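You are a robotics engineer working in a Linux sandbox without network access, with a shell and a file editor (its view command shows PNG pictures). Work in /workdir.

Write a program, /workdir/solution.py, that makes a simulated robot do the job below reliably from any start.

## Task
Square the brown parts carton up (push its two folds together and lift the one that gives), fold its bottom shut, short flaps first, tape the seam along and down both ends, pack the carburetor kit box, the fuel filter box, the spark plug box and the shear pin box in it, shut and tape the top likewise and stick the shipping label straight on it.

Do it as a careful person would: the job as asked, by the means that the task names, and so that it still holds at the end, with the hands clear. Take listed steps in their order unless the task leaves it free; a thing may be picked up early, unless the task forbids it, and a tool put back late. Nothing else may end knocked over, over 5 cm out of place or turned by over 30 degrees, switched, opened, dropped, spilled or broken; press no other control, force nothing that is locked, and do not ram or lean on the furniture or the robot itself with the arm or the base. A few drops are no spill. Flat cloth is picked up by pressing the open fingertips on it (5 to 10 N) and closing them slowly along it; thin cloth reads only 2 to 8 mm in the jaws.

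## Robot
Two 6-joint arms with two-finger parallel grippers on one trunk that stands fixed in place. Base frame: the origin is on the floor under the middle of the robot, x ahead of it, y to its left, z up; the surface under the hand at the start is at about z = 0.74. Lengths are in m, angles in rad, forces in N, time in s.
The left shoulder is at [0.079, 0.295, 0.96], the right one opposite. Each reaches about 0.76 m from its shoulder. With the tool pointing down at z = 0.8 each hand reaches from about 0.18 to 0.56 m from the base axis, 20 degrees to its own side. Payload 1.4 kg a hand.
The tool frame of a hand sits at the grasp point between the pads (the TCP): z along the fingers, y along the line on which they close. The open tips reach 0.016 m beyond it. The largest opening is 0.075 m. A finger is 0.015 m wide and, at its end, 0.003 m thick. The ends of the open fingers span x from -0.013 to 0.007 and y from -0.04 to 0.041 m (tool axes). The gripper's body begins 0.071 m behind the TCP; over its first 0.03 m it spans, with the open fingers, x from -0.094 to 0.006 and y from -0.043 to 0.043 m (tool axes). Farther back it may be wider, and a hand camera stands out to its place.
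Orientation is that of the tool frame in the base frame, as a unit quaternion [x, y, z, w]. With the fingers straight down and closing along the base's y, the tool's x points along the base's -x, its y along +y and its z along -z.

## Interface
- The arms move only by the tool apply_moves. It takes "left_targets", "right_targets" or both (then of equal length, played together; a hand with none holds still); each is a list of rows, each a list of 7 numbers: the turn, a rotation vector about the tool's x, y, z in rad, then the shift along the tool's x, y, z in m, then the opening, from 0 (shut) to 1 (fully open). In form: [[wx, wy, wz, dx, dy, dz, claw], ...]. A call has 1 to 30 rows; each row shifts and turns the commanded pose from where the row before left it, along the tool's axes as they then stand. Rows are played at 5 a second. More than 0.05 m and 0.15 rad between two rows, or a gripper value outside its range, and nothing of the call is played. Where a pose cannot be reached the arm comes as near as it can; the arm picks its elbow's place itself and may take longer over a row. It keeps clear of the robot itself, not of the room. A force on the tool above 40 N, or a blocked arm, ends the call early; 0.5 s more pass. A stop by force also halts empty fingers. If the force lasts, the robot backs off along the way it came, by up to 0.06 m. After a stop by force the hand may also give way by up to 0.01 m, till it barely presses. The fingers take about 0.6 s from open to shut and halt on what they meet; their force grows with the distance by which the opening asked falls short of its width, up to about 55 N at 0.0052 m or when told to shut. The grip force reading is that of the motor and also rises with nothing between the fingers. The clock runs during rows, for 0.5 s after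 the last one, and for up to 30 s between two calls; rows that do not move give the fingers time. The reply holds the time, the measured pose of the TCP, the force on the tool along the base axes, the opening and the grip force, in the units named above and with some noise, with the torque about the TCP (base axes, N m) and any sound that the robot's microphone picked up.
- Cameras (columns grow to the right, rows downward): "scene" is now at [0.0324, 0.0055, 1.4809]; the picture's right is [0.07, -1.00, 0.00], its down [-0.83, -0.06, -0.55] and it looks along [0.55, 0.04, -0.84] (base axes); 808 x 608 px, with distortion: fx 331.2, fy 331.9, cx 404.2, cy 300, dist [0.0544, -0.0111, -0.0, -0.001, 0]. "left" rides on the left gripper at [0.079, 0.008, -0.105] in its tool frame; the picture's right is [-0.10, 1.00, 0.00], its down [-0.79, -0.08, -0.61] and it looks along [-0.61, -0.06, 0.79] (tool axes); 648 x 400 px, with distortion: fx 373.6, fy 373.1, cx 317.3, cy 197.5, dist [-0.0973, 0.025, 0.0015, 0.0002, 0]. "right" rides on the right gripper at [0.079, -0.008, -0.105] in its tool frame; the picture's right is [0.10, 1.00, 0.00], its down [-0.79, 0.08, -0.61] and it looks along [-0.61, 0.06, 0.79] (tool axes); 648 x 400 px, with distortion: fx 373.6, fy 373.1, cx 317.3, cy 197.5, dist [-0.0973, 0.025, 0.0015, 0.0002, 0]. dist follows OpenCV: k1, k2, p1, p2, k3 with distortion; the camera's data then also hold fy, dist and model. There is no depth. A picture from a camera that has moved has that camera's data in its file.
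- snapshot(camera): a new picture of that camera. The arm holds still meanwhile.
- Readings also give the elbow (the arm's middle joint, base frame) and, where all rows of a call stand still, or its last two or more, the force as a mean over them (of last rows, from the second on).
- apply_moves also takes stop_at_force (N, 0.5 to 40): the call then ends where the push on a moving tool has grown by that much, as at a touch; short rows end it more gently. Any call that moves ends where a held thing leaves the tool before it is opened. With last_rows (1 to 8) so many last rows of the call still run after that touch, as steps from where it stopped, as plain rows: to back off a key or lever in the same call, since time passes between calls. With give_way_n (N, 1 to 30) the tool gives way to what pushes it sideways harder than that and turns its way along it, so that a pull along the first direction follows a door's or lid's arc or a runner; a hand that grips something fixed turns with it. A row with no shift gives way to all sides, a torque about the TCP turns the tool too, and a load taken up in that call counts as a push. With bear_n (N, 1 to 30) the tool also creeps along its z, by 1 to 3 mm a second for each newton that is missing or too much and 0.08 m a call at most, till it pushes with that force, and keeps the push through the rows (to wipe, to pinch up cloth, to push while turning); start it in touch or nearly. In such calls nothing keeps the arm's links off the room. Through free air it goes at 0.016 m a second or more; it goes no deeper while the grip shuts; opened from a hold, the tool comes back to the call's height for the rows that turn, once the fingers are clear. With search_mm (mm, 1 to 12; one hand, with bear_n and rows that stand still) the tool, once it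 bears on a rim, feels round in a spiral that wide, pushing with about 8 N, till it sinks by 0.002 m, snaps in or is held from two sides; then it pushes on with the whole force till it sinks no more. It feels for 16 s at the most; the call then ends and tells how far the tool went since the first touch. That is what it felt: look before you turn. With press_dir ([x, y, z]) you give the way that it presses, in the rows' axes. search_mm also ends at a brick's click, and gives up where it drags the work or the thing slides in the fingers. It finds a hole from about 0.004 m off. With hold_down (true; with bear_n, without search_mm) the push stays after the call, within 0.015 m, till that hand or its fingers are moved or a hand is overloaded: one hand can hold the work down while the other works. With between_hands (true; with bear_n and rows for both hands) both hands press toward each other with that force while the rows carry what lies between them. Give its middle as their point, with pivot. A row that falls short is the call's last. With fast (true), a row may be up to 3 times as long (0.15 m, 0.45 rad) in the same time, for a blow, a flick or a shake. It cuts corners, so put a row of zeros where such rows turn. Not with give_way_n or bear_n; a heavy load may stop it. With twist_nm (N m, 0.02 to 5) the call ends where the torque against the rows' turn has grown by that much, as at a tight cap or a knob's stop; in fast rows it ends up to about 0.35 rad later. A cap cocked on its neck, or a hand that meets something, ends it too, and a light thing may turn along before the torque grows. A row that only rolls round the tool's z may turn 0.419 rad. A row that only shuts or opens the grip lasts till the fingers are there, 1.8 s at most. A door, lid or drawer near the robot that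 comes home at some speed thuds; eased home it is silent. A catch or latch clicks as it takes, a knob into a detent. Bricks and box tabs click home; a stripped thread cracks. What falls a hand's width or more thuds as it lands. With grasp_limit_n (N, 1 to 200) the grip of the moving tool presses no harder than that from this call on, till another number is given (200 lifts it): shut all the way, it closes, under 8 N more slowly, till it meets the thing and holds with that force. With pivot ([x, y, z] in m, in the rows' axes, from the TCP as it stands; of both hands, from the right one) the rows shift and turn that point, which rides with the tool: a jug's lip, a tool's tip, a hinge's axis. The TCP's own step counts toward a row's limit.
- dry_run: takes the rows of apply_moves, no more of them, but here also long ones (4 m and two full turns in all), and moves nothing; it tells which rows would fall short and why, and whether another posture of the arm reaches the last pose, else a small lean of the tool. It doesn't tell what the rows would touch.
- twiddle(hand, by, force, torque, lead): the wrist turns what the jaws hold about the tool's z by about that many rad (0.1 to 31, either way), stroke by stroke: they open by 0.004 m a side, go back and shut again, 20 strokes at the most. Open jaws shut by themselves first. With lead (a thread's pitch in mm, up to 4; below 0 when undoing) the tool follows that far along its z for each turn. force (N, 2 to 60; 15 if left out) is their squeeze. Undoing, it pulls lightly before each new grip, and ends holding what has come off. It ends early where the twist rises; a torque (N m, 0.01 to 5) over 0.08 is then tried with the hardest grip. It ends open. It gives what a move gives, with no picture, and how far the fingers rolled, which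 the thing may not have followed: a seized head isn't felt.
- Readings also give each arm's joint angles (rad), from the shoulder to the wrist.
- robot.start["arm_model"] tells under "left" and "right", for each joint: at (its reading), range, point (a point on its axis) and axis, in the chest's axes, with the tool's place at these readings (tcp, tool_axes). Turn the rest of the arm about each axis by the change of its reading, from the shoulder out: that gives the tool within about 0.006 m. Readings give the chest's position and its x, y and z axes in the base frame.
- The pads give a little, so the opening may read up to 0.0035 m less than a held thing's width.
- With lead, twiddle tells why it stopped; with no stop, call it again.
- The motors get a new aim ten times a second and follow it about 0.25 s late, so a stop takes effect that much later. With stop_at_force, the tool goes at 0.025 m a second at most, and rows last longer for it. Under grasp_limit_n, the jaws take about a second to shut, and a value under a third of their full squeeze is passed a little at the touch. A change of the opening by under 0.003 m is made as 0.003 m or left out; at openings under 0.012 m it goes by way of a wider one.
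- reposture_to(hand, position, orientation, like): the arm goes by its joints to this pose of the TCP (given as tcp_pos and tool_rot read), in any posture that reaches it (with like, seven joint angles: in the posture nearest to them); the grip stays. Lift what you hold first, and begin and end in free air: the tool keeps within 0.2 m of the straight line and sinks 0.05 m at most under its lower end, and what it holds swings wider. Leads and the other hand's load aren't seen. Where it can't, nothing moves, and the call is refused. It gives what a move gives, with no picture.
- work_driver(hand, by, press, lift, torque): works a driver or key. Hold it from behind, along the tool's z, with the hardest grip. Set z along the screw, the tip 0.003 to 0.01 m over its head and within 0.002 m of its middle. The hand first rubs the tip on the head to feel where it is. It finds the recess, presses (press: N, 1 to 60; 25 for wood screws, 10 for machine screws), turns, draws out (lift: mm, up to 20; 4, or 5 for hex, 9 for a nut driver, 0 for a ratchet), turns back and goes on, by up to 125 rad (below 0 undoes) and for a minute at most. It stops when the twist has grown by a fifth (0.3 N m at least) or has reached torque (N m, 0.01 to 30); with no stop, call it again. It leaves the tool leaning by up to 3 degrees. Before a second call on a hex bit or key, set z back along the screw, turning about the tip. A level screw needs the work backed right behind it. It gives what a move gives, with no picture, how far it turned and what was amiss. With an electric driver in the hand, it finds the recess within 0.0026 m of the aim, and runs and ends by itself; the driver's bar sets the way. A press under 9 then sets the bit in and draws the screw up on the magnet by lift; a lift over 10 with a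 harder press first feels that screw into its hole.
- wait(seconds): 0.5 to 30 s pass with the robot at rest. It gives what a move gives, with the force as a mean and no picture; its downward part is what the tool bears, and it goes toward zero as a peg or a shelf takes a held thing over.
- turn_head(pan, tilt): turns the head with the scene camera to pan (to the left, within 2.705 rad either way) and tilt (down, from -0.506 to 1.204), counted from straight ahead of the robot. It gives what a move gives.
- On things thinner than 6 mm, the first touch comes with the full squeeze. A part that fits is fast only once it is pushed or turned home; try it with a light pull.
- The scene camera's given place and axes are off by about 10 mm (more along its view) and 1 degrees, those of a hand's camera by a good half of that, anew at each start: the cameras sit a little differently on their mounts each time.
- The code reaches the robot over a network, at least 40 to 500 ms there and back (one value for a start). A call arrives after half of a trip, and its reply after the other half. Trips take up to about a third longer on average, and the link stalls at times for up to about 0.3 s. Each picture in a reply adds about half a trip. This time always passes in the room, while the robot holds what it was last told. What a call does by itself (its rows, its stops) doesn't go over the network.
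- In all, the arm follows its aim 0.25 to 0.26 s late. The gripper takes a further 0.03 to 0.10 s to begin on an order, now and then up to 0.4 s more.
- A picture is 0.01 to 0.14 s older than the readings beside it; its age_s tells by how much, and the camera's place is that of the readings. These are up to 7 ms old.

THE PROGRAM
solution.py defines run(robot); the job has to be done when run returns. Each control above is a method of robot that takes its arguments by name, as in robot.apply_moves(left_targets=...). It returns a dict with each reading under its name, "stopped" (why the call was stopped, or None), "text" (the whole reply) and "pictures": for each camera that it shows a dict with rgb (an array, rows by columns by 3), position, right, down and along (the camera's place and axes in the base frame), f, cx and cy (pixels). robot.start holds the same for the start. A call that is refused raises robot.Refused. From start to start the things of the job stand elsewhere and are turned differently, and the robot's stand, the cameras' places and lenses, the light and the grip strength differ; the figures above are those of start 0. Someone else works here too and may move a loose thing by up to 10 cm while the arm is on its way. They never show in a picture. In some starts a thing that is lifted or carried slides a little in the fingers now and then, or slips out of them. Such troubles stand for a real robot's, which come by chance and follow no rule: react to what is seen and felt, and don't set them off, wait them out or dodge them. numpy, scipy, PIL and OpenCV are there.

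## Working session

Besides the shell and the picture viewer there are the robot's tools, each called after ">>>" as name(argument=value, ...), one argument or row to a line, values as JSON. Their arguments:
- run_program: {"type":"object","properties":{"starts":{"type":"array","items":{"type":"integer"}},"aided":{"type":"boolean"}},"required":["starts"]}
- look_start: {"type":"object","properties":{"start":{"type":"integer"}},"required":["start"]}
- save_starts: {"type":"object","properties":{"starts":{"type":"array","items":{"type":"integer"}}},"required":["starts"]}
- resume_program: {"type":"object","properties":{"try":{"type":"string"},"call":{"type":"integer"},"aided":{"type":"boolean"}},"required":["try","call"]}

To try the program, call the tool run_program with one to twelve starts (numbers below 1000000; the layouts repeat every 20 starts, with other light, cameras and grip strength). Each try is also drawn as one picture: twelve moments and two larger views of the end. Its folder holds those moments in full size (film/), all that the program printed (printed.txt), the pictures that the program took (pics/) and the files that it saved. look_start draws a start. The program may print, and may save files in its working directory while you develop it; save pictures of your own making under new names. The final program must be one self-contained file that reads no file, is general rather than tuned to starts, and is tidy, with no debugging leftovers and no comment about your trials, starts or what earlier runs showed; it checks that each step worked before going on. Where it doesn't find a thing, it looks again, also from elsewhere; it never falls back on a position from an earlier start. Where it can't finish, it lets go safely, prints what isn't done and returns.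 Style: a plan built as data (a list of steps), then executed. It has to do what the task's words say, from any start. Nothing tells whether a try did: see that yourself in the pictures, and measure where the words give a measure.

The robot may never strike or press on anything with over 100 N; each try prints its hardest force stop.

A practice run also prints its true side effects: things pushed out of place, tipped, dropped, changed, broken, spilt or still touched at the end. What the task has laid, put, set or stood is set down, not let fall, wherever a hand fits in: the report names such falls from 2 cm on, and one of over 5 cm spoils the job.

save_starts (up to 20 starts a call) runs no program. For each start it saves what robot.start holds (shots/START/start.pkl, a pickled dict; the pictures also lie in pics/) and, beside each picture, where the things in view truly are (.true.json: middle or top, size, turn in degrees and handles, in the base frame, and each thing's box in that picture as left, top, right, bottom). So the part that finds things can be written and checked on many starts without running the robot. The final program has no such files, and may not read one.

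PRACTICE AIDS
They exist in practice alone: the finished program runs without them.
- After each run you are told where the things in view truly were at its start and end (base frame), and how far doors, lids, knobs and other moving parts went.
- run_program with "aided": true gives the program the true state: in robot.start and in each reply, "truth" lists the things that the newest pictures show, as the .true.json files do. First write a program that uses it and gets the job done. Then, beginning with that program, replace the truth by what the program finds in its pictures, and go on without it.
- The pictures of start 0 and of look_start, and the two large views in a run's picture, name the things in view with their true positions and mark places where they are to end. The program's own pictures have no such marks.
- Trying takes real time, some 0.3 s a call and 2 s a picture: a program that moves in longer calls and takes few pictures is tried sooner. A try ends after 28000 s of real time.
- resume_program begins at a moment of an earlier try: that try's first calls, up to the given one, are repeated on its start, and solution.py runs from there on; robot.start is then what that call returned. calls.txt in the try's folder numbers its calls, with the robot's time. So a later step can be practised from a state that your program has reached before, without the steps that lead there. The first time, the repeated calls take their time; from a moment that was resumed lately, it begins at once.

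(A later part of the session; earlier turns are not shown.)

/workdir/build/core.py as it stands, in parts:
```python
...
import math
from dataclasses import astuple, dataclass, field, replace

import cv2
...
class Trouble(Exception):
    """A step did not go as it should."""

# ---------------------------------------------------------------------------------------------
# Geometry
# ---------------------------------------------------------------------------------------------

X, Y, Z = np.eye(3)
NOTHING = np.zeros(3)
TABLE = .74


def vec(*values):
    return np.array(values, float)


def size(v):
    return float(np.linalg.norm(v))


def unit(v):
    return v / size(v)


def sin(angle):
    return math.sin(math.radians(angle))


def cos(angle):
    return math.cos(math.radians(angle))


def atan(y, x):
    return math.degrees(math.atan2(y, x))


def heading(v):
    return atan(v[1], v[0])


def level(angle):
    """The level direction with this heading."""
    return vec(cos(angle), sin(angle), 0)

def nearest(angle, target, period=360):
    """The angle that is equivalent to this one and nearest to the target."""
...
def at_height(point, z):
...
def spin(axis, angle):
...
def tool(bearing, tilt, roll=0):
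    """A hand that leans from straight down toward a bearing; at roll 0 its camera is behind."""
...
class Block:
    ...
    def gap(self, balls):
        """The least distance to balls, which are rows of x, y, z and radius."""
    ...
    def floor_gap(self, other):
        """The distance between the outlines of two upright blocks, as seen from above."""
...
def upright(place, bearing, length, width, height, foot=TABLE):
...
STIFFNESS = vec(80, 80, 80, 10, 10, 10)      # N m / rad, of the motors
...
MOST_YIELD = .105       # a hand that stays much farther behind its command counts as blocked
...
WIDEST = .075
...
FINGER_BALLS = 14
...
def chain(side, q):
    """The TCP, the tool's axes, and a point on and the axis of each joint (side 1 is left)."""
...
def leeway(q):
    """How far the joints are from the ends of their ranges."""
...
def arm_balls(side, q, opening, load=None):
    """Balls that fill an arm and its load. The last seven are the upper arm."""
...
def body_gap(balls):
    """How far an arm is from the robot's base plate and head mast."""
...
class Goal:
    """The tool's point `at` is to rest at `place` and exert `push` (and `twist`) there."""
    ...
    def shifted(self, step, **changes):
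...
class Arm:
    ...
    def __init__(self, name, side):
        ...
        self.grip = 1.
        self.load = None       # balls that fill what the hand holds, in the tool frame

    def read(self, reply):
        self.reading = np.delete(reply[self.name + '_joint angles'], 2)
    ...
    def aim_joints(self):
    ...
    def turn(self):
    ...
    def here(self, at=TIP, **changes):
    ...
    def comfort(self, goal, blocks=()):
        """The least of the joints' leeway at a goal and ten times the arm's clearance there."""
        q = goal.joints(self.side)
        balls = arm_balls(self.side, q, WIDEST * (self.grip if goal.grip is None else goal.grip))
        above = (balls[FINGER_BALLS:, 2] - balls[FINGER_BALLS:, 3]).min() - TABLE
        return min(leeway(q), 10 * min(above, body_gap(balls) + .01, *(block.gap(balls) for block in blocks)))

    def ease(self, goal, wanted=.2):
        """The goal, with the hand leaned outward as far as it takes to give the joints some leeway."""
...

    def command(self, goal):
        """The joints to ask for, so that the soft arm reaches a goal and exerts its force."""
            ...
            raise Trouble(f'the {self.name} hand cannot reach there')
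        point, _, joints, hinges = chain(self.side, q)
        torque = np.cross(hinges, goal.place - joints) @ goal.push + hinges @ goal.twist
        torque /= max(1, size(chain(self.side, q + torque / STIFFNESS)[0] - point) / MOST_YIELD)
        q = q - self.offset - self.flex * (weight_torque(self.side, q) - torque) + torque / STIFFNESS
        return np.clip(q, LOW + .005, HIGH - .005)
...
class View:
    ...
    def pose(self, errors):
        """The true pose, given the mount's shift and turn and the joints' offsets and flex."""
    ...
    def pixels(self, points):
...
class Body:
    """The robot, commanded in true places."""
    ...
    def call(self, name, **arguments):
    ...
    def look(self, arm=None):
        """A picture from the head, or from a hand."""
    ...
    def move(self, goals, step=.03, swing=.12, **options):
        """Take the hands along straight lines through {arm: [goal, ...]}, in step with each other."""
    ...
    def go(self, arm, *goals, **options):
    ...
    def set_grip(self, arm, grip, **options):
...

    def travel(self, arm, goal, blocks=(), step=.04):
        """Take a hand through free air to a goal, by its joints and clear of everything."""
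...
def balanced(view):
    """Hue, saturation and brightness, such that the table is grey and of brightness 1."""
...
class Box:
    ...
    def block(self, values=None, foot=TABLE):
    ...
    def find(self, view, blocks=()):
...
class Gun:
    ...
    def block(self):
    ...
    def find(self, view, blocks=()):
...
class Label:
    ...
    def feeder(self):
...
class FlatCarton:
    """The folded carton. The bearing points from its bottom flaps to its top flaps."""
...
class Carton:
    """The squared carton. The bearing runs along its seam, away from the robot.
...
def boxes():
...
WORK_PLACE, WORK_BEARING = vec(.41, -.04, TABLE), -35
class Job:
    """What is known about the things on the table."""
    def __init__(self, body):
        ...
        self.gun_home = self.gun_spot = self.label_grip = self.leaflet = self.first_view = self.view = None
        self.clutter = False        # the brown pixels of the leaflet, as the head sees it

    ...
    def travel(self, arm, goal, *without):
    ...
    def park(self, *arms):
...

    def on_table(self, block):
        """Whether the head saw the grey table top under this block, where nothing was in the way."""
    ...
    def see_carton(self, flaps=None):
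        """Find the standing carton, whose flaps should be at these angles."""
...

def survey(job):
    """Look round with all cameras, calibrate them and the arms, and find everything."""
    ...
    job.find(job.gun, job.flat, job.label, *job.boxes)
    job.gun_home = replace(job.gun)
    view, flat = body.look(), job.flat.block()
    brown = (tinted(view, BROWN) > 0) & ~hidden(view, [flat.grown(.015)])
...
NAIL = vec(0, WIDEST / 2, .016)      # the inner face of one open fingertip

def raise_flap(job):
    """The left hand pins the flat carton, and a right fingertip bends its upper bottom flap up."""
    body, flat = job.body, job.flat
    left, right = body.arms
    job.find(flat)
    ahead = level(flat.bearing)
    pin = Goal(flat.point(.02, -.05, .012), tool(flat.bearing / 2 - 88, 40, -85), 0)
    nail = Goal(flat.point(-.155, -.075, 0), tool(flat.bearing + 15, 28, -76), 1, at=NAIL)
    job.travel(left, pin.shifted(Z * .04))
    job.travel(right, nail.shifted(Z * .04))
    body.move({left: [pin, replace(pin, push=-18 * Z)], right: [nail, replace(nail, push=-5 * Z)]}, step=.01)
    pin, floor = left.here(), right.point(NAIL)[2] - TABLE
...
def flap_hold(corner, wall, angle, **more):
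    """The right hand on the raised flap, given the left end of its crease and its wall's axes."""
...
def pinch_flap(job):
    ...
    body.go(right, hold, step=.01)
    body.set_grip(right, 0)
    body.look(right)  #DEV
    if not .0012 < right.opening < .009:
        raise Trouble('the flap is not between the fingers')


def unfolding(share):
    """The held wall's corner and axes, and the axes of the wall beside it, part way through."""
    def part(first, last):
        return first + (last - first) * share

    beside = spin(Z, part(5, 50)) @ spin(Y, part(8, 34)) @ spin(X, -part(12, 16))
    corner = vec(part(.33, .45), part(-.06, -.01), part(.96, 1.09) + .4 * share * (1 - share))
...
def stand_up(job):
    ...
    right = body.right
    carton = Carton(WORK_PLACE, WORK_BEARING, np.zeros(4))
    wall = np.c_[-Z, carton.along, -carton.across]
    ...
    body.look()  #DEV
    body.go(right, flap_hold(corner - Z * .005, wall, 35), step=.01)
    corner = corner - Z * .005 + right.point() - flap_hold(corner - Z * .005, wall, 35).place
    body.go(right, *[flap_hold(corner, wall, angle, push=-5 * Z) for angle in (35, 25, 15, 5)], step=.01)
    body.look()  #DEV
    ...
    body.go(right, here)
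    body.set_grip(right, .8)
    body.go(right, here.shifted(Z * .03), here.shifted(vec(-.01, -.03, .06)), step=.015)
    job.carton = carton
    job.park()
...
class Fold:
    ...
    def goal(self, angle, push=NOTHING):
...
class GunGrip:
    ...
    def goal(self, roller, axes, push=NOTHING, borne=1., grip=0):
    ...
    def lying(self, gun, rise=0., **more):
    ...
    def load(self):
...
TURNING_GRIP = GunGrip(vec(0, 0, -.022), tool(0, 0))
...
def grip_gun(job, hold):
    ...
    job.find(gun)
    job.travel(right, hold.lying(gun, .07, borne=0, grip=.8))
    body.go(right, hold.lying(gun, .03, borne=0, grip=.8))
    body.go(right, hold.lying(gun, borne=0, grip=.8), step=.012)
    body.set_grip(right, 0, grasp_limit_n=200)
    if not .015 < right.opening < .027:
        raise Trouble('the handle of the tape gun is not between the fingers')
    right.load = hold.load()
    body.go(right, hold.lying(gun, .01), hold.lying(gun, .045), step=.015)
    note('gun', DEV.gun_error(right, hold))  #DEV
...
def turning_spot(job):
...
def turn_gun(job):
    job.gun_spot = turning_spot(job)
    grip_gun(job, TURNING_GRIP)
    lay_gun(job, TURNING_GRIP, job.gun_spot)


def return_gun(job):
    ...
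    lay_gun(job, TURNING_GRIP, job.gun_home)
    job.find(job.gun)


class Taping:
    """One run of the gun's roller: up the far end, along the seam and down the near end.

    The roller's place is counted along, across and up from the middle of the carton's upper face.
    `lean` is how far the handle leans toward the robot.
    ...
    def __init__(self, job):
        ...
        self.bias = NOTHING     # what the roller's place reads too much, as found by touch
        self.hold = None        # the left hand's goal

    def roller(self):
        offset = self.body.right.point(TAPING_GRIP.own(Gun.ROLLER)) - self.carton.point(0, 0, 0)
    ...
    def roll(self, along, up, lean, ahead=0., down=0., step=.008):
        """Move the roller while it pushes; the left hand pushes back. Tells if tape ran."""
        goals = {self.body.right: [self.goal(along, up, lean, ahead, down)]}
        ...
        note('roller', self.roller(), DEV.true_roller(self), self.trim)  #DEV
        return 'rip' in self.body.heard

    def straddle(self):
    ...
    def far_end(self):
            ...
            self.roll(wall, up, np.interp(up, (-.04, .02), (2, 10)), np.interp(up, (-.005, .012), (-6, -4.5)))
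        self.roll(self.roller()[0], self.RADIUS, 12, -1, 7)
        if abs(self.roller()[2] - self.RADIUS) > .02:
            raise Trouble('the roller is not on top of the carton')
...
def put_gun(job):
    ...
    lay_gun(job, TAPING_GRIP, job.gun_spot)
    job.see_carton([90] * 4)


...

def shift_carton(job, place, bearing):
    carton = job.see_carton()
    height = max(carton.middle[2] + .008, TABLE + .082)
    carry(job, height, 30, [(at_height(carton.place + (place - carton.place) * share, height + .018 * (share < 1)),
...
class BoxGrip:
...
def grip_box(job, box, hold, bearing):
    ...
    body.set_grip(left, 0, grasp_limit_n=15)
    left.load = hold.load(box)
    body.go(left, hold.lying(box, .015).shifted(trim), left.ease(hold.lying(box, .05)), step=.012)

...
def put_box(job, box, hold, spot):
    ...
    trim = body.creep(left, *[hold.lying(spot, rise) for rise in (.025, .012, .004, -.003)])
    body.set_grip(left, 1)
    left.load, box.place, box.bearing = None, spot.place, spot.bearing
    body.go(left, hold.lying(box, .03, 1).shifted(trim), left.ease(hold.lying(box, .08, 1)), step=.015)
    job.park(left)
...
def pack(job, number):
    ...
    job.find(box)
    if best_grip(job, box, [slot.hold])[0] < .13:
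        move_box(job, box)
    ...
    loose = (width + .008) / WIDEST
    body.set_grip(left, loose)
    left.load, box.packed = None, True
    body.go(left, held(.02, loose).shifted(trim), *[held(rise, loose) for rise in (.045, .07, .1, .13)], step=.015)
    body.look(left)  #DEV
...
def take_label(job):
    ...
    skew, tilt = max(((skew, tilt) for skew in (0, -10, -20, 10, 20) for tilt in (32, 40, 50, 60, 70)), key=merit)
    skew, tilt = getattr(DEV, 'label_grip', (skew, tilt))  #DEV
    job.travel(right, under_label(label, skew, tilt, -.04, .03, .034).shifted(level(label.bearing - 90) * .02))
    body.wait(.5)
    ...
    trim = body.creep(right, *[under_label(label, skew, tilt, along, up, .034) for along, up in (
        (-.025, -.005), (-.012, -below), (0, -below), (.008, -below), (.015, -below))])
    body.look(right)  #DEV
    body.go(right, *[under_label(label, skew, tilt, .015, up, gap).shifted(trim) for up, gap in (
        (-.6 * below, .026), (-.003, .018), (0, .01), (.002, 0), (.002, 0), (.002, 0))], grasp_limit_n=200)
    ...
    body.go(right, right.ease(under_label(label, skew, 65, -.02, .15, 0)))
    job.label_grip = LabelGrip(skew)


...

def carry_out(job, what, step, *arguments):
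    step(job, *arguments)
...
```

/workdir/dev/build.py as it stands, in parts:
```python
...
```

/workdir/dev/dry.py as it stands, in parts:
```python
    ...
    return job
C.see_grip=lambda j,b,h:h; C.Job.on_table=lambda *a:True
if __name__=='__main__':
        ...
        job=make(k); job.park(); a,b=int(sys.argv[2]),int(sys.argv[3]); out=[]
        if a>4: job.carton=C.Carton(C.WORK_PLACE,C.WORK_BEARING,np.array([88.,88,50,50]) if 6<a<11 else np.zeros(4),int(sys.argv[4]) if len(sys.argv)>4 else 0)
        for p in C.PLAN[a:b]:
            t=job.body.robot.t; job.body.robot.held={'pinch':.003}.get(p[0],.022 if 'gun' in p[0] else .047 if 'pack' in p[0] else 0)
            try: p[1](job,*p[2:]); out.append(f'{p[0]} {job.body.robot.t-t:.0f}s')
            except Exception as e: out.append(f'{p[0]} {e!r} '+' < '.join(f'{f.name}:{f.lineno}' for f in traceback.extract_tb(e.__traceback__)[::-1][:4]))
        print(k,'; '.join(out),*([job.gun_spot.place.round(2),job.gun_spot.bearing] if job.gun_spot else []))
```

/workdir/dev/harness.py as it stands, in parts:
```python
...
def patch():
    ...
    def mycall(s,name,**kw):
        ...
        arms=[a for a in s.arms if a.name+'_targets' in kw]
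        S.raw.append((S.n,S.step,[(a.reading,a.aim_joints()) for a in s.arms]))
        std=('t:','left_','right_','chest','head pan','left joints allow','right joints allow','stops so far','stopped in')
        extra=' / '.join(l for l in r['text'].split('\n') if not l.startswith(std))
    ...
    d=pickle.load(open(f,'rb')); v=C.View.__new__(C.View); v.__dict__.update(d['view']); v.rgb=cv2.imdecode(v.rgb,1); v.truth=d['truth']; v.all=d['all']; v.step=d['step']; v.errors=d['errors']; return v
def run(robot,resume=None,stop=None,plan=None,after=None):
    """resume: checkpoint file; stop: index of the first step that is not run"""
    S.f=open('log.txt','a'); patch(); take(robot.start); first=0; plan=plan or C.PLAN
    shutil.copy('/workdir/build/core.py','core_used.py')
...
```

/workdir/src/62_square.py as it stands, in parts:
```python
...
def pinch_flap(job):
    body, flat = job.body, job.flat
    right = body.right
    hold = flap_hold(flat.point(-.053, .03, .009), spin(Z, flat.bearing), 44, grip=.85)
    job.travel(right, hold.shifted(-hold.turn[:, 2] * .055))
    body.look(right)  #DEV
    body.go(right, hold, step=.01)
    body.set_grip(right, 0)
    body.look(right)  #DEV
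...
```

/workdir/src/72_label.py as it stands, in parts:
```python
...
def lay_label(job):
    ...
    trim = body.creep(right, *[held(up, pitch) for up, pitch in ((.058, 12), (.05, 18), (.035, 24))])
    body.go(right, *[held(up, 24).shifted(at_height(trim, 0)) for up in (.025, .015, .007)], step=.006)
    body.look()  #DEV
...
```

View /workdir/pics/a.png

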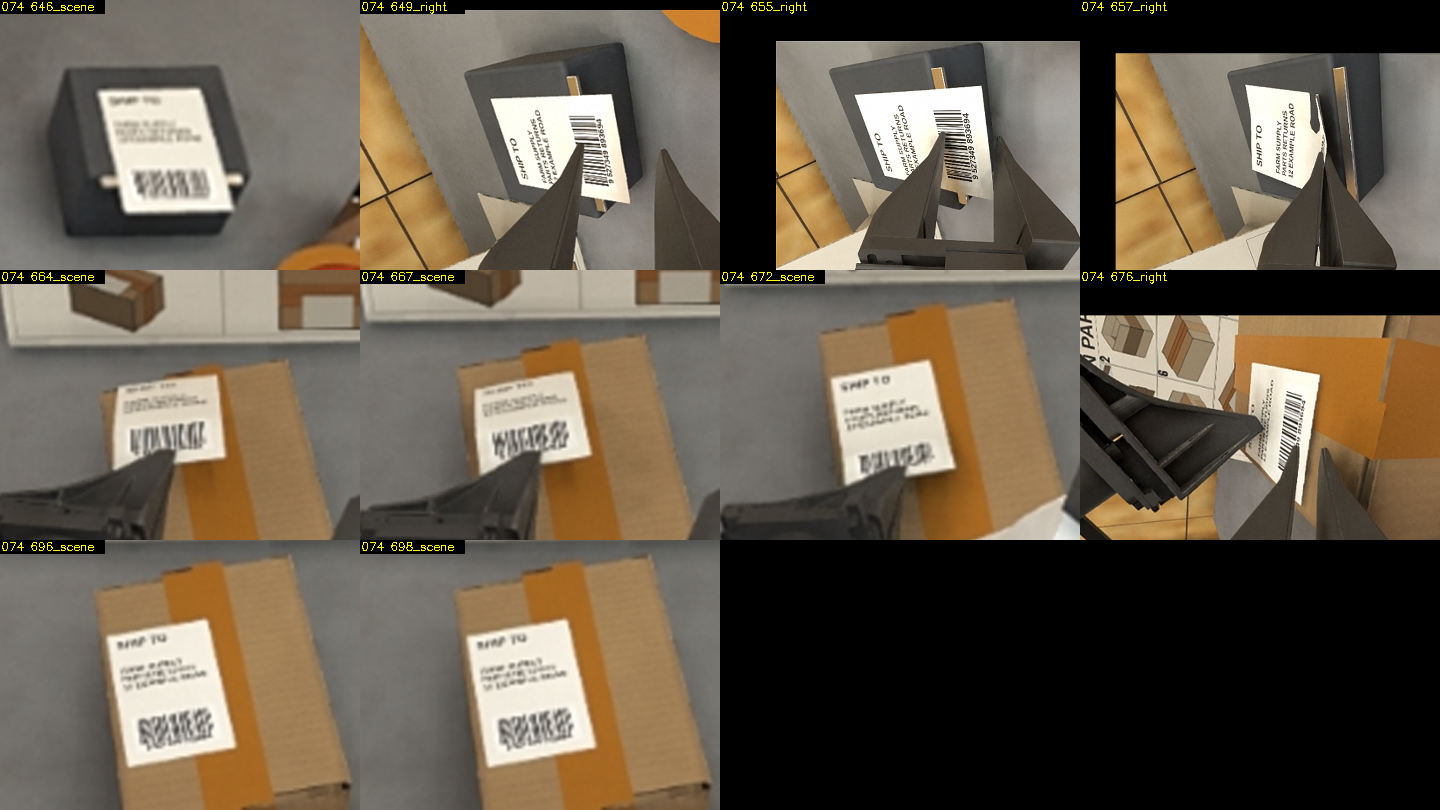

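```bash
cd /workdir; python3 - <<'E'
def edit(p,*pairs):
    s=open(p).read()
    for a,b in pairs:
        assert a in s,(p,a); s=s.replace(a,b)
    open(p,'w').write(s)
edit('src/20_arm.py',
("""        q = goal.joints(self.side)
        balls = arm_balls(self.side, q, WIDEST * (self.grip if goal.grip is None else goal.grip))
        above = (balls[FINGER_BALLS:, 2] - balls[FINGER_BALLS:, 3]).min() - TABLE
        return min(leeway(q), 10 * min(above, body_gap(balls) + .01, *(block.gap(balls) for block in blocks)))
""","""        q, opening = goal.joints(self.side), WIDEST * (self.grip if goal.grip is None else goal.grip)
        balls = arm_balls(self.side, q, opening)
        above = (balls[FINGER_BALLS:, 2] - balls[FINGER_BALLS:, 3]).min() - TABLE
        comfort = min(leeway(q), 10 * min(above, body_gap(balls) + .01, *(block.gap(balls) for block in blocks)))
        if goal.push.any():
            q = q + self.effort(goal, q) / STIFFNESS
            comfort = min(comfort, leeway(q) + .1, 10 * (body_gap(arm_balls(self.side, q, opening)) + .015))
        return comfort
"""),
("""    def command(self, goal):""","""    def effort(self, goal, q):
        \"\"\"The joints' torques that make a goal's force.\"\"\"
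        point, _, joints, hinges = chain(self.side, q)
        torque = np.cross(hinges, goal.place - joints) @ goal.push + hinges @ goal.twist
        return torque / max(1, size(chain(self.side, q + torque / STIFFNESS)[0] - point) / MOST_YIELD)

    def command(self, goal):"""),
("""        point, _, joints, hinges = chain(self.side, q)
        torque = np.cross(hinges, goal.place - joints) @ goal.push + hinges @ goal.twist
        torque /= max(1, size(chain(self.side, q + torque / STIFFNESS)[0] - point) / MOST_YIELD)
        q = q - self""","""        torque = self.effort(goal, q)
        q = q - self"""))
edit('src/62_square.py',
("""def raise_flap(job):
    \"\"\"The left hand pins the flat carton, and a right fingertip bends its upper bottom flap up.\"\"\"
    body, flat = job.body, job.flat
    left, right = body.arms
    job.find(flat)
    ahead = level(flat.bearing)
    pin = Goal(flat.point(.02, -.05, .012), tool(flat.bearing / 2 - 88, 40, -85), 0)
    nail = Goal(flat.point(-.155, -.075, 0), tool(flat.bearing + 15, 28, -76), 1, at=NAIL)
    job.travel(left, pin.shifted(Z * .04))
    job.travel(right, nail.shifted(Z * .04))
""","""def pin_and_nail(flat):
    return (Goal(flat.point(.02, -.05, .012), tool(flat.bearing / 2 - 88, 40, -85), 0),
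            Goal(flat.point(-.155, -.075, 0), tool(flat.bearing + 15, 28, -76), 1, at=NAIL))


def raising_ease(job, flat):
    \"\"\"How easy it is to raise and take the flap of the flat carton, if it lies like this.\"\"\"
    (left, right), (pin, nail), blocks = job.body.arms, pin_and_nail(flat), job.blocks(job.flat)
    hold = flap_hold(flat.point(-.053, .03, .009), spin(Z, flat.bearing), 44, grip=.85)
    return min(left.comfort(replace(pin, push=-18 * Z), blocks),
               *(right.comfort(goal, blocks) for goal in (nail, replace(nail, push=-5 * Z), nail.shifted(Z * .05),
                                                          hold, hold.shifted(-hold.turn[:, 2] * .055))))


def drag_flat(job, spot):
    \"\"\"Press a fingertip of each hand on the flat carton and slide it to a spot.\"\"\"
    body, flat, blocks = job.body, job.flat, job.blocks(job.flat)
    count = 2 + int((size(spot.place - flat.place) + abs(spot.bearing - flat.bearing) / 500) / .03)
    poses = [FlatCarton(flat.place + (spot.place - flat.place) * share, flat.bearing + (spot.bearing - flat.bearing) * share)
             for share in np.linspace(0, 1, count)]

    def track(arm, ahead, aside, bearing, roll):
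        points = np.array([pose.point(ahead, arm.side * aside, .012) for pose in poses])
        pull = 2.8 * unit(points[-1] - points[0] + 1e-6)
        return [Goal(point, tool(-arm.side * bearing, 45, -arm.side * roll), 0, pull - 8 * Z) for point in points]

    def easiest(arm, ahead):
        tracks = [track(arm, ahead, aside, bearing, roll) for aside in (.08, .12) for bearing in (30, 55, 80) for roll in (0, 85)]
        return max(((min(arm.comfort(goal, blocks) for goal in (goals[0], goals[-1])), goals) for goals in tracks),
                   key=lambda pair: pair[0])

    both = max(([easiest(arm, ahead) for arm in body.arms] for ahead in (0, .04, .09, -.04)),
               key=lambda pairs: min(.3, pairs[0][0], pairs[1][0]))
    tracks = {arm: goals for arm, (_, goals) in zip(body.arms, both)}
    note('drag', spot.place, float(spot.bearing), both[0][0], both[1][0])  #DEV
    for arm, goals in tracks.items():
        job.travel(arm, goals[0].shifted(Z * .04, push=NOTHING))
    job.confirm(flat)
    body.move({arm: [replace(goals[0], push=push) for push in (NOTHING, -8 * Z)] for arm, goals in tracks.items()}, step=.01)
    lag = dict.fromkeys(tracks, NOTHING)
    for k in [*range(1, count), -1]:
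        body.move({arm: [goals[k].shifted(lag[arm])] for arm, goals in tracks.items()}, step=.01)
        for arm, goals in tracks.items():
            lag[arm] = (lag[arm] + .6 * at_height(goals[k].place - arm.point(), 0)).clip(-.02, .02)
    body.move({arm: [arm.here(), arm.here().shifted(Z * .05)] for arm in tracks}, step=.015)
    flat.place, flat.bearing = spot.place, spot.bearing
    job.park()


def place_flat(job):
    \"\"\"Slide the flat carton to where both hands can work on it.\"\"\"
    flat, blocks = job.flat, job.blocks(job.flat)

    def merit(spot):
        room = min(spot.block().floor_gap(block) for block in blocks)
        if room < .005:
            return room - 1
        way = size(spot.place - flat.place) + abs(spot.bearing - flat.bearing) / 500
        return min(raising_ease(job, spot), 10 * room + .1, .35) - .6 * way

    for _ in range(4):
        job.find(flat)
        note('ease', raising_ease(job, flat))  #DEV
        if raising_ease(job, flat) > .13:
            return
        drag_flat(job, max((FlatCarton(vec(x, y, TABLE), bearing) for x in np.arange(.38, .49, .015)
                            for y in np.arange(-.14, .09, .025) for bearing in range(-20, 21, 8)), key=merit))
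    raise Trouble('the flat carton cannot be brought within reach')


def raise_flap(job):
    \"\"\"The left hand pins the flat carton, and a right fingertip bends its upper bottom flap up.\"\"\"
    body, flat = job.body, job.flat
    left, right = body.arms
    place_flat(job)
    ahead, (pin, nail) = level(flat.bearing), pin_and_nail(flat)
    job.travel(left, pin.shifted(Z * .04))
    job.travel(right, nail.shifted(Z * .04))
    job.confirm(flat)
"""),
("carton = Carton(WORK_PLACE, WORK_BEARING, np.zeros(4))","carton = Carton(*job.work_pose, np.zeros(4))"))
edit('src/60_job.py',
("    def on_table(self, block):","""    def confirm(self, thing):
        \"\"\"Look past the waiting hands whether a thing is still where it was.\"\"\"
        seen = replace(thing)
        fit = seen.find(self.body.look())
        note('confirm', thing.name, fit and (seen.place - thing.place, float(seen.bearing - thing.bearing), round(fit.quality * 100), round(fit.seen * 100)))  #DEV
        if fit and (size(seen.place - thing.place) > .015 or abs(nearest(seen.bearing - thing.bearing, 0)) > 6):
            thing.place, thing.bearing = seen.place, seen.bearing
            raise Trouble(f'the {thing.name} has been moved')

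    def on_table(self, block):"""),
("        self.clutter = False ","        self.work_pose = WORK_PLACE, WORK_BEARING\n        self.clutter = False "),
("""    job.gun_home = replace(job.gun)
""","""    job.work_pose = work_pose(job.label.feeder())
"""),
("def survey(job):","""def work_pose(feeder):
    \"\"\"Where the carton is folded and taped: it leaves the gun room beside the label's feeder.\"\"\"
    for shift in np.arange(0, .061, .01):
        place, bearing = WORK_PLACE + Y * shift, WORK_BEARING + 100 * shift
        zones = upright(place, bearing, .24, .17, .1), upright(place + level(bearing) * .13, bearing, .1, .07, .1)
        if min(zone.floor_gap(feeder) for zone in zones) > .03:
            break
    return place, bearing


def survey(job):"""))
edit('src/72_label.py',("(.008, -below), (.015, -below))])","(.008, -below), (.016, -below))])"),("under_label(label, skew, tilt, .015, up, gap)","under_label(label, skew, tilt, .018, up, gap)"),
("    skew, tilt = getattr(DEV, 'label_grip', (skew, tilt))  #DEV\n",""))
E
python3 dev/build.py; cat > /tmp/a.py <<'E'
import dry, time
from d import *
FL={0:(43,-5,15),1:(48,-6,0),2:(38,-12,19),3:(36,-3,-14),4:(47,-4,-13),5:(43,-11,0),7:(44,-20,-14),8:(43,-6,0),9:(38,-13,28),10:(29,-16,12),11:(34,-12,-29),12:(43,-6,8),13:(38,-1,0),14:(25,-6,3),15:(43,-4,-26),16:(33,-6,0),17:(33,-4,24),18:(45,4,23),19:(34,-5,-22)}
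import core as C
out=[]
C.note=lambda *a:out.append(' '.join(str(np.round(x,2)) if not isinstance(x,str) else x for x in a))
C.Job.confirm=lambda *a:None
for k,(x,y,b) in FL.items():
    job=dry.make(k); job.park(); job.flat.place,job.flat.bearing=vec(x/100,y/100,.74),b; out.clear(); t=time.time()
    moved=[bx for bx in job.boxes if bx.block().floor_gap(WORK_AREA)<0]
    for bx in moved: bx.packed=True
    try: place_flat(job)
    except Exception as e: out.append(repr(e))
    print(k,(x,y,b),len(moved),job.label.place is not None and work_pose(job.label.feeder())[1],'; '.join(out),f'{time.time()-t:.0f}s')
E
dev/py /tmp/a.py
```

```text
0 (43, -5, 15) 3 -35.0 ease 0.25 0s
1 (48, -6, 0) 1 -35.0 ease 0.2 0s
2 (38, -12, 19) 3 -35.0 ease -0.11; drag [ 0.43 -0.07  0.74] 4.0 0.46 0.36; ease 0.37 1s
3 (36, -3, -14) 2 -30.0 ease -0.14; drag [0.43 0.06 0.74] 4.0 0.46 0.3; ease 0.43 1s
4 (47, -4, -13) 0 False ease 0.37 0s
5 (43, -11, 0) 2 -35.0 ease 0.28 0s
7 (44, -20, -14) 2 -35.0 ease -0.5; drag [ 0.43 -0.12  0.74] -4.0 0.46 0.46; ease 0.32 1s
8 (43, -6, 0) 0 -35.0 ease 0.47 0s
9 (38, -13, 28) 3 -35.0 ease -0.13; drag [ 0.43 -0.07  0.74] 4.0 0.46 0.46; ease 0.37 1s
10 (29, -16, 12) 3 -35.0 ease -0.28; drag [ 0.43 -0.07  0.74] 4.0 0.46 0.27; ease 0.37 1s
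11 (34, -12, -29) 3 -35.0 ease -0.25; drag [ 0.43 -0.09  0.74] -4.0 0.46 0.16; ease 0.4 1s
12 (43, -6, 8) 2 -35.0 ease 0.32 0s
13 (38, -1, 0) 1 -34.0 ease 0.08; drag [0.41 0.01 0.74] 4.0 0.46 0.46; ease 0.3 1s
14 (25, -6, 3) 2 -35.0 ease -0.28; drag [ 0.41 -0.02  0.74] 4.0 0.37 0.27; ease 0.3 1s
15 (43, -4, -26) 1 -33.0 ease 0.25 0s
16 (33, -6, 0) 1 -35.0 ease -0.25; drag [ 0.41 -0.04  0.74] 4.0 0.46 0.27; ease 0.3 1s
17 (33, -4, 24) 1 -31.0 ease -0.22; drag [0.41 0.03 0.74] 4.0 0.27 0.31; ease 0.3 1s
18 (45, 4, 23) 0 -35.0 ease 0.44 0s
19 (34, -5, -22) 2 -35.0 ease -0.25; drag [ 0.43 -0.07  0.74] 4.0 0.46 0.37; ease 0.37 1s
```

```bash
cd /workdir; ls runs/067_start8/v*scene.pkl | head -12 | xargs -n1 basename | tr '\n' ' '; cat > /tmp/a.py <<'E'
import harness as H, views as V, glob
from core import *
def prof(view,c,pts,side):
    s=cv2.blur(balanced(view)[...,1],(3,3))
    def at(p): u,v=view.pixels(p).round().astype(int).T; return s[v,u]
    return at(pts),(at(pts+side)+at(pts-side))/2
ims=[]
for f,q in (('070_start8/v614',2),('067_start8/v249',0),('074_start8/v644',2),('067_start8/v285',1)):
    v=H.load_view(f'/workdir/runs/{f}_scene.pkl'); c=H.true_carton(Carton(None,0,np.full(4,90.),q),v.all); c.place=c.place+vec(-.01,.009,0); c.find(v)
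    if q!=1:
      for pts in (np.array([c.point(a,0,-.003) for a in np.arange(-.1,.101,.02)]),np.array([c.point(-.109,0,u) for u in np.arange(-.01,-.09,-.01)])):
        a,b=prof(v,c,pts,c.across*.05); print(f,(a*100).astype(int),(b*100).astype(int))
    p=v.pixels(c.middle)[0].astype(int); ims.append(cv2.resize(v.rgb[p[1]-75:p[1]+75,p[0]-75:p[0]+75],None,fx=2.2,fy=2.2,interpolation=cv2.INTER_CUBIC))
V.sheet(ims,4)
E
dev/py /tmp/a.py
```

```text
v193_scene.pkl v212_scene.pkl v222_scene.pkl v241_scene.pkl v249_scene.pkl v251_scene.pkl v256_scene.pkl v260_scene.pkl v266_scene.pkl v268_scene.pkl v273_scene.pkl v279_scene.pkl 070_start8/v614 [75 74 75 76 77 76 77 77 77 76 71] [42 43 42 42 42 41 41 41 41 41 27]
070_start8/v614 [61 58 58 57 56 56 57 57] [40 41 41 41 42 41 41 41]
067_start8/v249 [75 75 76 77 76 76 76 77 77 77 65] [40 41 41 41 41 41 41 41 41 41 16]
067_start8/v249 [58 48 42 41 41 41 41 42] [39 41 41 41 41 41 41 41]
074_start8/v644 [76 76 77 77 77 77 77 77 77 77 70] [41 42 42 42 42 42 42 42 42 42 16]
074_start8/v644 [69 66 65 64 64 64 63 61] [40 40 40 40 40 41 40 40]
```

View /workdir/pics/a.png

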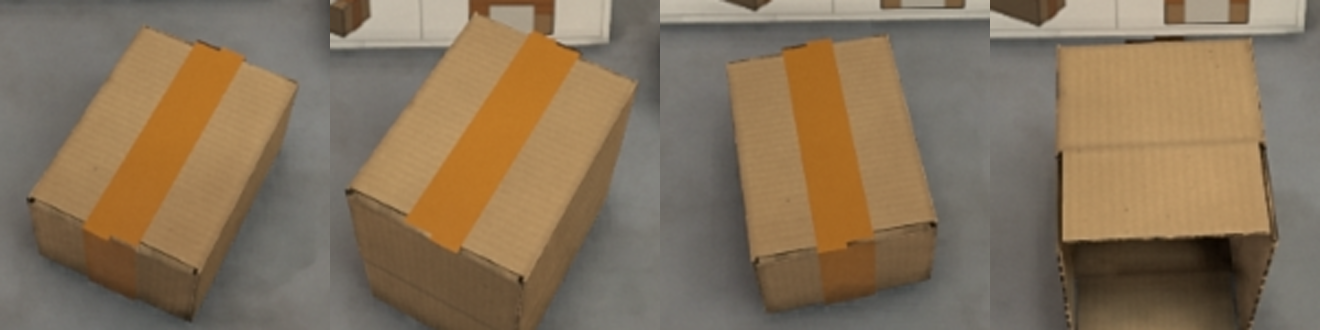

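```bash
cd /workdir; cat > dev/ed.py <<'E'
def edit(p,*pairs):
    p='/workdir/'+p; s=open(p).read()
    for a,b in pairs:
        assert s.count(a)>=1,(p,a); s=s.replace(a,b)
    open(p,'w').write(s)
def between(p,a,b,new):
    p='/workdir/'+p; s=open(p).read(); i=s.index(a); j=s.index(b,i+1) if b else len(s); open(p,'w').write(s[:i]+new+s[j:])
E
dev/py <<'E'
from ed import *
edit('src/10_geometry.py',("from dataclasses import astuple, dataclass, field, replace\n","from collections import Counter\nfrom dataclasses import astuple, dataclass, field, replace\nfrom functools import partial\n"))
edit('src/20_arm.py',("        self.load = None       # balls that fill what the hand holds, in the tool frame\n","        self.load = None       # balls that fill what the hand holds, in the tool frame\n        self.put_back = None   # a function that sets down what the hand holds\n"))
edit('src/40_body.py',("    def travel(self, arm, goal, blocks=(), step=.04):","""    def release(self, arm, grip):
        arm.load = arm.put_back = None
        self.set_grip(arm, grip)

    def travel(self, arm, goal, blocks=(), step=.04):"""))
edit('src/62_square.py',("""        raise Trouble('the flap is not between the fingers')
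""","""        raise Trouble('the flap is not between the fingers')
    right.put_back = partial(lay_flat, body, hold)


def lay_flat(body, hold):
    body.go(body.right, hold.shifted(Z * .08, grip=0), replace(hold, grip=0), step=.015)
    body.release(body.right, hold.grip)
    body.go(body.right, hold.shifted(-hold.turn[:, 2] * .055), step=.015)
"""),
("""    body.set_grip(right, 0)
""","""    body.set_grip(right, 0, grasp_limit_n=200)
"""),
("""    body.go(right, flap_hold(corner - Z * .005, wall, 35), step=.01)
""","""    body.go(right, flap_hold(corner - Z * .005, wall, 35), step=.01)
    right.put_back = None
"""))
edit('src/66_tape.py',
("""    job.travel(right, hold.lying(gun, .07, borne=0, grip=.8))
""","""    job.travel(right, hold.lying(gun, .07, borne=0, grip=.8))
    job.confirm(gun)
"""),
("""    right.load = hold.load()
""","""    right.load, right.put_back = hold.load(), partial(lay_gun, job, hold, replace(gun))
    job.gun_home = job.gun_home or replace(gun)
"""),
("""    body.set_grip(right, .8)
    right.load = None
""","""    body.release(right, .8)
"""),
("""    job.gun_spot = turning_spot(job)
    grip_gun(job, TURNING_GRIP)
""","""    grip_gun(job, TURNING_GRIP)
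    job.gun_spot = job.gun_spot or turning_spot(job)
"""),
("""    job.find(job.gun)


class Taping:""","""    job.find(job.gun)
    if size(job.gun.block().middle - job.gun_home.block().middle) > .025 or abs(
            job.gun.bearing - job.gun_home.bearing) > 15:
        raise Trouble('the tape gun is not back in its place')


class Taping:"""),
("""        self.hold = None        # the left hand's goal
""","""        self.hold = None        # the left hand's goal
        self.rips = 0           # how often the tape was heard to run
"""),
("""the left hand pushes back. Tells if tape ran.""","""the left hand pushes back."""),
("""        return 'rip' in self.body.heard
""","""        self.rips += self.body.heard.count('rip')
"""),
("""        self.roll(self.roller()[0], self.RADIUS, 12, -1, 7)
""","""        if self.rips < 3:
            raise Trouble('the tape does not take on the far end')
        self.roll(self.roller()[0], self.RADIUS, 12, -1, 7)
"""),
("""    job.see_carton([90] * 4)
""","""    carton = job.see_carton([90] * 4)
    seam = [carton.point(along, 0, -.003) for along in np.linspace(-.09, .09, 10)]
    end = [carton.point(-Taping.END, 0, up) for up in (-.02, -.03, -.04)]
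    saturation = cv2.blur(balanced(job.view)[..., 1], (3, 3))
    on, left, right = (saturation[tuple(job.view.pixels(seam + end + carton.across * aside).round().astype(int).T[::-1])]
                       for aside in (0, .05, -.05))
    note('tape', ((on - (left + right) / 2) / 10))  #DEV
    if (on - (left + right) / 2).min() < .06:
        raise Trouble('the tape does not run all along the seam and down the end')
"""))
edit('src/70_pack.py',
("""    left.load = hold.load(box)
""","""    left.load, left.put_back = hold.load(box), partial(put_box, job, box, hold, replace(box))
"""),
("""    body.set_grip(left, 1)
    left.load, box.place, box.bearing = None, spot.place, spot.bearing
""","""    body.release(left, 1)
    box.place, box.bearing = spot.place, spot.bearing
"""),
("""    body.set_grip(left, loose)
    left.load, box.packed = None, True
""","""    body.release(left, loose)
    box.packed = True
"""),
("""    if best_grip(job, box, [slot.hold])[0] < .13:""","""    if best_grip(job, box, [slot.hold])[0] < .14:"""))
edit('src/72_label.py',("""    job.label_grip = LabelGrip(skew)
""","""    job.label_grip = LabelGrip(skew)
"""))
open('/workdir/src/90_plan.py','w').write('''# ---------------------------------------------------------------------------------------------
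# The plan
# ---------------------------------------------------------------------------------------------

@dataclass
class Step:
    """After trouble in a step, the job is taken up again `back` steps earlier."""
    what: str
    do: callable
    arguments: tuple = ()
    back: int = 0


def shutting(end):
    return [Step(f'fold the short {end} flaps', fold_short_flaps), Step(f'fold the long {end} flaps', fold_long_flaps)]


def taping(end):
    return [Step(f'take the tape gun for the {end}', take_gun), Step(f'tape the {end}', tape, back=1),
            Step(f'lay the gun down and check the {end} tape', put_gun, back=2)]


PLAN = [
    Step('look round', survey),
    Step('move the boxes out of the way', clear_work_area),
    Step('raise a flap of the flat carton', raise_flap),
    Step('take the carton by that flap', pinch_flap, back=1),
    Step('square the carton', unfold, back=2),
    Step('stand it bottom up', stand_up, back=3),
    *shutting('bottom'),
    Step('turn the tape gun round', turn_gun),
    *taping('bottom'),
    Step('bring the carton to the middle', shift_carton, (TURNING_PLACE, 0)),
    Step('tip it on its end', quarter_turn),
    Step('tip it upright', quarter_turn),
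    Step('bring it back for packing', shift_carton),
    Step('spread the short top flaps', spread_short_flaps),
    *[Step(f'pack the {box.name}', pack, (number,)) for number, box in enumerate(boxes())],
    *shutting('top'),
    *taping('top'),
    Step('put the tape gun back', return_gun),
    Step('turn the carton for the label', shift_carton, (LABELLING_PLACE, LABELLING_BEARING)),
    Step('take the label', take_label),
    Step('lay the label on the carton', lay_label),
    Step('press the label on', press_label),
]
ATTEMPTS = 3


def let_go(job):
    """Stop pushing, set down what the hands hold, and take them out of the way."""
    body = job.body

    def withdraw(arm):
        if arm.put_back and arm.opening < .001:
            arm.load = arm.put_back = None
        if arm.load is not None or not arm.put_back:
            here = arm.here()
            body.go(arm, *[arm.ease(here.shifted(Z * rise), .1) for rise in (0, .03, .08) if here.place[2] + rise < 1.02], here=here)

    for action in (*[partial(withdraw, arm) for arm in body.arms],
                   *[arm.put_back or partial(job.park, arm) for arm in body.arms], job.park):
        try:
            action()
        except Trouble as trouble:
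            print(f'While letting go: {trouble}.')


def carry_out(job, number, troubles):
    """Do a step; returns the number of the next one, or None if the job cannot go on."""
    step = PLAN[number]
    try:
        step.do(job, *step.arguments)
        return number + 1
    except Trouble as trouble:
        print(f'Trying to {step.what}: {trouble}.')
        DEV.trouble(trouble)  #DEV
    let_go(job)
    troubles[number] += 1
    if troubles[number] < ATTEMPTS:
        return number - step.back
    print('Not done:', '; '.join(step.what for step in PLAN[number:]) + '.')
    return None


def run(robot):
    job, troubles, number = Job(Body(robot)), Counter(), 0
    while number is not None and number < len(PLAN):
        number = carry_out(job, number, troubles)
    if number is not None:
        print('The carton is packed, taped and labelled.')
''')
between('src/90_plan.py','def let_go(job):','def carry_out','''def withdraw(job, arm):
    """Stop pushing and lift a hand off the work."""
    if arm.opening < .001:
        arm.load = arm.put_back = None
    here = arm.here()
    rises = [rise for rise in (.03, .08) if here.place[2] + rise < 1.02]
    job.body.go(arm, here, *[arm.ease(here.shifted(Z * rise), .1) for rise in rises], step=.02)


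def set_aside(job, arm):
    if arm.put_back:
        arm.put_back()
    job.park(arm)


def let_go(job):
    """Set down what the hands hold and take them out of the way; the empty hand goes first."""
    for action in (withdraw, set_aside):
        for arm in sorted(job.body.arms, key=lambda arm: bool(arm.put_back)):
            try:
                action(job, arm)
            except Trouble as trouble:
                print(f'While letting go: {trouble}.')


''')
edit('src/68_turn.py',("""def shift_carton(job, place, bearing):
    carton = job.see_carton()
""","""def shift_carton(job, *pose):
    \"\"\"Bring the carton to a place and bearing, or else back to where it is folded and taped.\"\"\"
    (place, bearing), carton = pose or job.work_pose, job.see_carton()
"""))
between('dev/harness.py','def run(robot,resume',None,'''def trouble(e):
    log('TROUBLE',S.k,repr(e)[:230]); log('  @',' < '.join(f'{f.name}:{f.lineno}' for f in traceback.extract_tb(e.__traceback__)[::-1][:5]))
    try: S.job.body.look()
    except Exception: pass
    if S.strict: raise RuntimeError('stop at trouble')
S.trouble=trouble
def run(robot,resume=None,stop=None,plan=None,after=None,strict=False,first=None):
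    """resume: checkpoint file; stop: index of the first step that is not run"""
    S.f=open('log.txt','a'); patch(); take(robot.start); k=0; S.strict=strict
    if plan: C.PLAN=plan
    shutil.copy('/workdir/build/core.py','core_used.py')
    resume=resume or auto(robot)
    if resume:
        job,k,S.n,T=pickle.load(open(resume,'rb')); S.truth={**T,**S.truth}; job.body.robot=robot
        for n,x in vars(C.Job(job.body)).items(): vars(job).setdefault(n,x)
        old=[a.point() for a in job.body.arms]
        if 'left_tcp_pos' in robot.start:
            for a in job.body.arms: a.read(robot.start)
        log('resumed',resume,S.n,[I((a.point()-p)*1e3) for a,p in zip(job.body.arms,old)],'|',cstr(S.fresh))
    else: job=C.Job(C.Body(robot))
    if first is not None: k=first
    S.job=job; t0=time.time(); end='done'; troubles=C.Counter(); fresh=True
    while True:
        if not fresh: r=job.body.call('wait',seconds=.5); print(f'ck{k:02d}_{S.n}.pkl',r['t'],*r['left_tcp_pos'],*r['right_tcp_pos'],file=open('marks.txt','a'))
        fresh=False; job.view=None; job.body.robot=None; pickle.dump((job,k,S.n,S.truth),open(f'ck{k:02d}_{S.n}.pkl','wb')); job.body.robot=robot
        if k==len(C.PLAN) or (stop is not None and k>=stop): break
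        S.k=k; S.step=C.PLAN[k].what; log(f'== {k} {S.step} (call {S.n}, t {S.t:.0f})')
        try: k=C.carry_out(job,k,troubles)
        except Exception as e:
            end=f'FAIL {k} {e!r}'; log(end); log('  @',' < '.join(f'{f.name}:{f.lineno}' for f in traceback.extract_tb(e.__traceback__)[::-1][:5])); break
        if k is None: end=f'FAIL {S.k}'; break
    try:
        if after and end=='done': after(job)
    except Exception as e: end=f'FAIL after: {e!r}'; log(end); log('  @',' < '.join(f'{f.name}:{f.lineno}' for f in traceback.extract_tb(e.__traceback__)[::-1][:5]))
    try: job.body.look(); job.body.call('turn_head',pan=2.6,tilt=-.5)
    except Exception: pass
    log('END',end,f't {S.t:.0f} real {time.time()-t0:.0f}')
''')
edit('dev/harness.py',("    S.f=open('log.txt','a'); patch()","    C.print=lambda *a:log('  print:',' '.join(a)[:120])\n    S.f=open('log.txt','a'); patch()"),("        S.raw.append((S.n,S.step,[(a.reading,a.aim_joints()) for a in s.arms]))\n",""))
edit('dev/lg',("('END','FAIL','  @')","('END','FAIL','  @','TROUBLE')"))
between('dev/dry.py',"        for p in C.PLAN[a:b]:",None,'''        for p in C.PLAN[a:b]:
            t=job.body.robot.t; n=p.do.__name__; job.body.robot.held=.003 if 'pinch' in n else .022 if 'gun' in n else .047 if 'pack' in n else 0
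            try: p.do(job,*p.arguments); out.append(f'{n} {job.body.robot.t-t:.0f}s')
            except Exception as e: out.append(f'{n} {e!r} '+' < '.join(f'{f.name}:{f.lineno}' for f in traceback.extract_tb(e.__traceback__)[::-1][:4]))
        print(k,'; '.join(out),*([job.gun_spot.place.round(2),job.gun_spot.bearing] if job.gun_spot else []))
''')
edit('dev/dry.py',("C.Job.on_table=lambda *a:True","C.Job.on_table=lambda *a:True; C.Job.confirm=lambda *a:None"),("if a>4:","if a>5:"),("if 6<a<11","if 7<a<12"))
E
python3 dev/build.py; python3 -m pyflakes build/final.py 2>&1 | head; dev/py dev/dry.py 0,2,10 1 9; df -h /workdir | tail -1; du -sh runs
```

```text
python3.13: No module named pyflakes
0 clear_work_area 68s; raise_flap 35s; pinch_flap 7s; unfold 25s; stand_up 13s; fold_short_flaps 29s; fold_long_flaps 39s; turn_gun 17s [ 0.42 -0.32  0.77] -110
2 clear_work_area 67s; raise_flap 57s; pinch_flap 6s; unfold 25s; stand_up 13s; fold_short_flaps 29s; fold_long_flaps 39s; turn_gun 17s [ 0.46 -0.32  0.77] -100
10 clear_work_area 70s; raise_flap 62s; pinch_flap 6s; unfold 25s; stand_up 13s; fold_short_flaps 29s; fold_long_flaps 39s; turn_gun 16s [ 0.33 -0.31  0.77] -90
/dev/vda        252G  3.0G   79G   4% /
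1.4G	runs
```

```bash
cd /workdir; dev/py <<'E'
from ed import *
edit('src/90_plan.py',("    if arm.opening < .001:\n","    if arm.load is not None and arm.opening < .01:\n"),("Step('lay the label on the carton', lay_label),","Step('lay the label on the carton', lay_label, back=1),"))
edit('src/62_square.py',("""    body.go(body.right, hold.shifted(Z * .08, grip=0), replace(hold, grip=0), step=.015)
    body.release(body.right, hold.grip)
    body.go(body.right, hold.shifted(-hold.turn[:, 2] * .055), step=.015)
""","""    right = body.right
    if right.opening > .001:
        body.go(right, hold.shifted(Z * .08, grip=0), replace(hold, grip=0), step=.015)
    body.release(right, hold.grip)
    body.go(right, right.here().shifted(-right.turn()[:, 2] * .055), step=.015)
"""))
edit('src/72_label.py',("""    job.label_grip = LabelGrip(skew)
""","""    job.label_grip, right.put_back = LabelGrip(skew), partial(return_label, job, skew, tilt)


def return_label(job, skew, tilt):
    body, right = job.body, job.body.right
    over, down, away = (under_label(job.label, skew, tilt, *spot) for spot in ((0, .1, 0), (.016, .003, 0), (-.04, 0, .02)))
    job.travel(right, over)
    body.go(right, down, step=.008)
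    body.release(right, away.grip)
    body.go(right, away, step=.008)
"""),("""    body.go(right, *[held(up, 24).shifted(at_height(trim, 0))""","""    right.put_back = None
    body.go(right, *[held(up, 24).shifted(at_height(trim, 0))"""))
E
python3 dev/build.py; cat > solution.py <<'E'
import sys; sys.path.insert(0,'/workdir/dev')
import harness
def run(robot): harness.run(robot)
E
cat > dev/st <<'E'
#!/usr/bin/env python3
"""st RUN [width]: per start, troubles and end"""
import sys,glob,re
W=int(sys.argv[2]) if len(sys.argv)>2 else 150
for r in sys.argv[1].split(','):
  for d in sorted(glob.glob(f'/workdir/runs/{r}_*'),key=lambda s:int(s.rsplit('start')[1])):
    out=[]; n='0'
    for l in open(d+'/log.txt'):
        m=re.match(r'#(\d+)',l); n=m.group(1) if m else n
        if l.startswith('TROUBLE'): out.append(f"#{n} "+l[8:].strip().replace("Trouble(","").replace('a move ended early ','')[:W])
        elif l.startswith('  @') and out: out[-1]+=' @'+'<'.join(x for x in l[4:].strip().split(' < ') if not x.startswith(('play','move:','go:','carry_out')))[:60]
        elif l.startswith(('END','FAIL')): out.append(l.strip()[:W])
        elif 'While letting' in l: out.append(l.strip()[7:W])
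    print(d.split('/')[-1],'\n    '.join(out))
E
chmod +x dev/st
```

```text
(no output)
```

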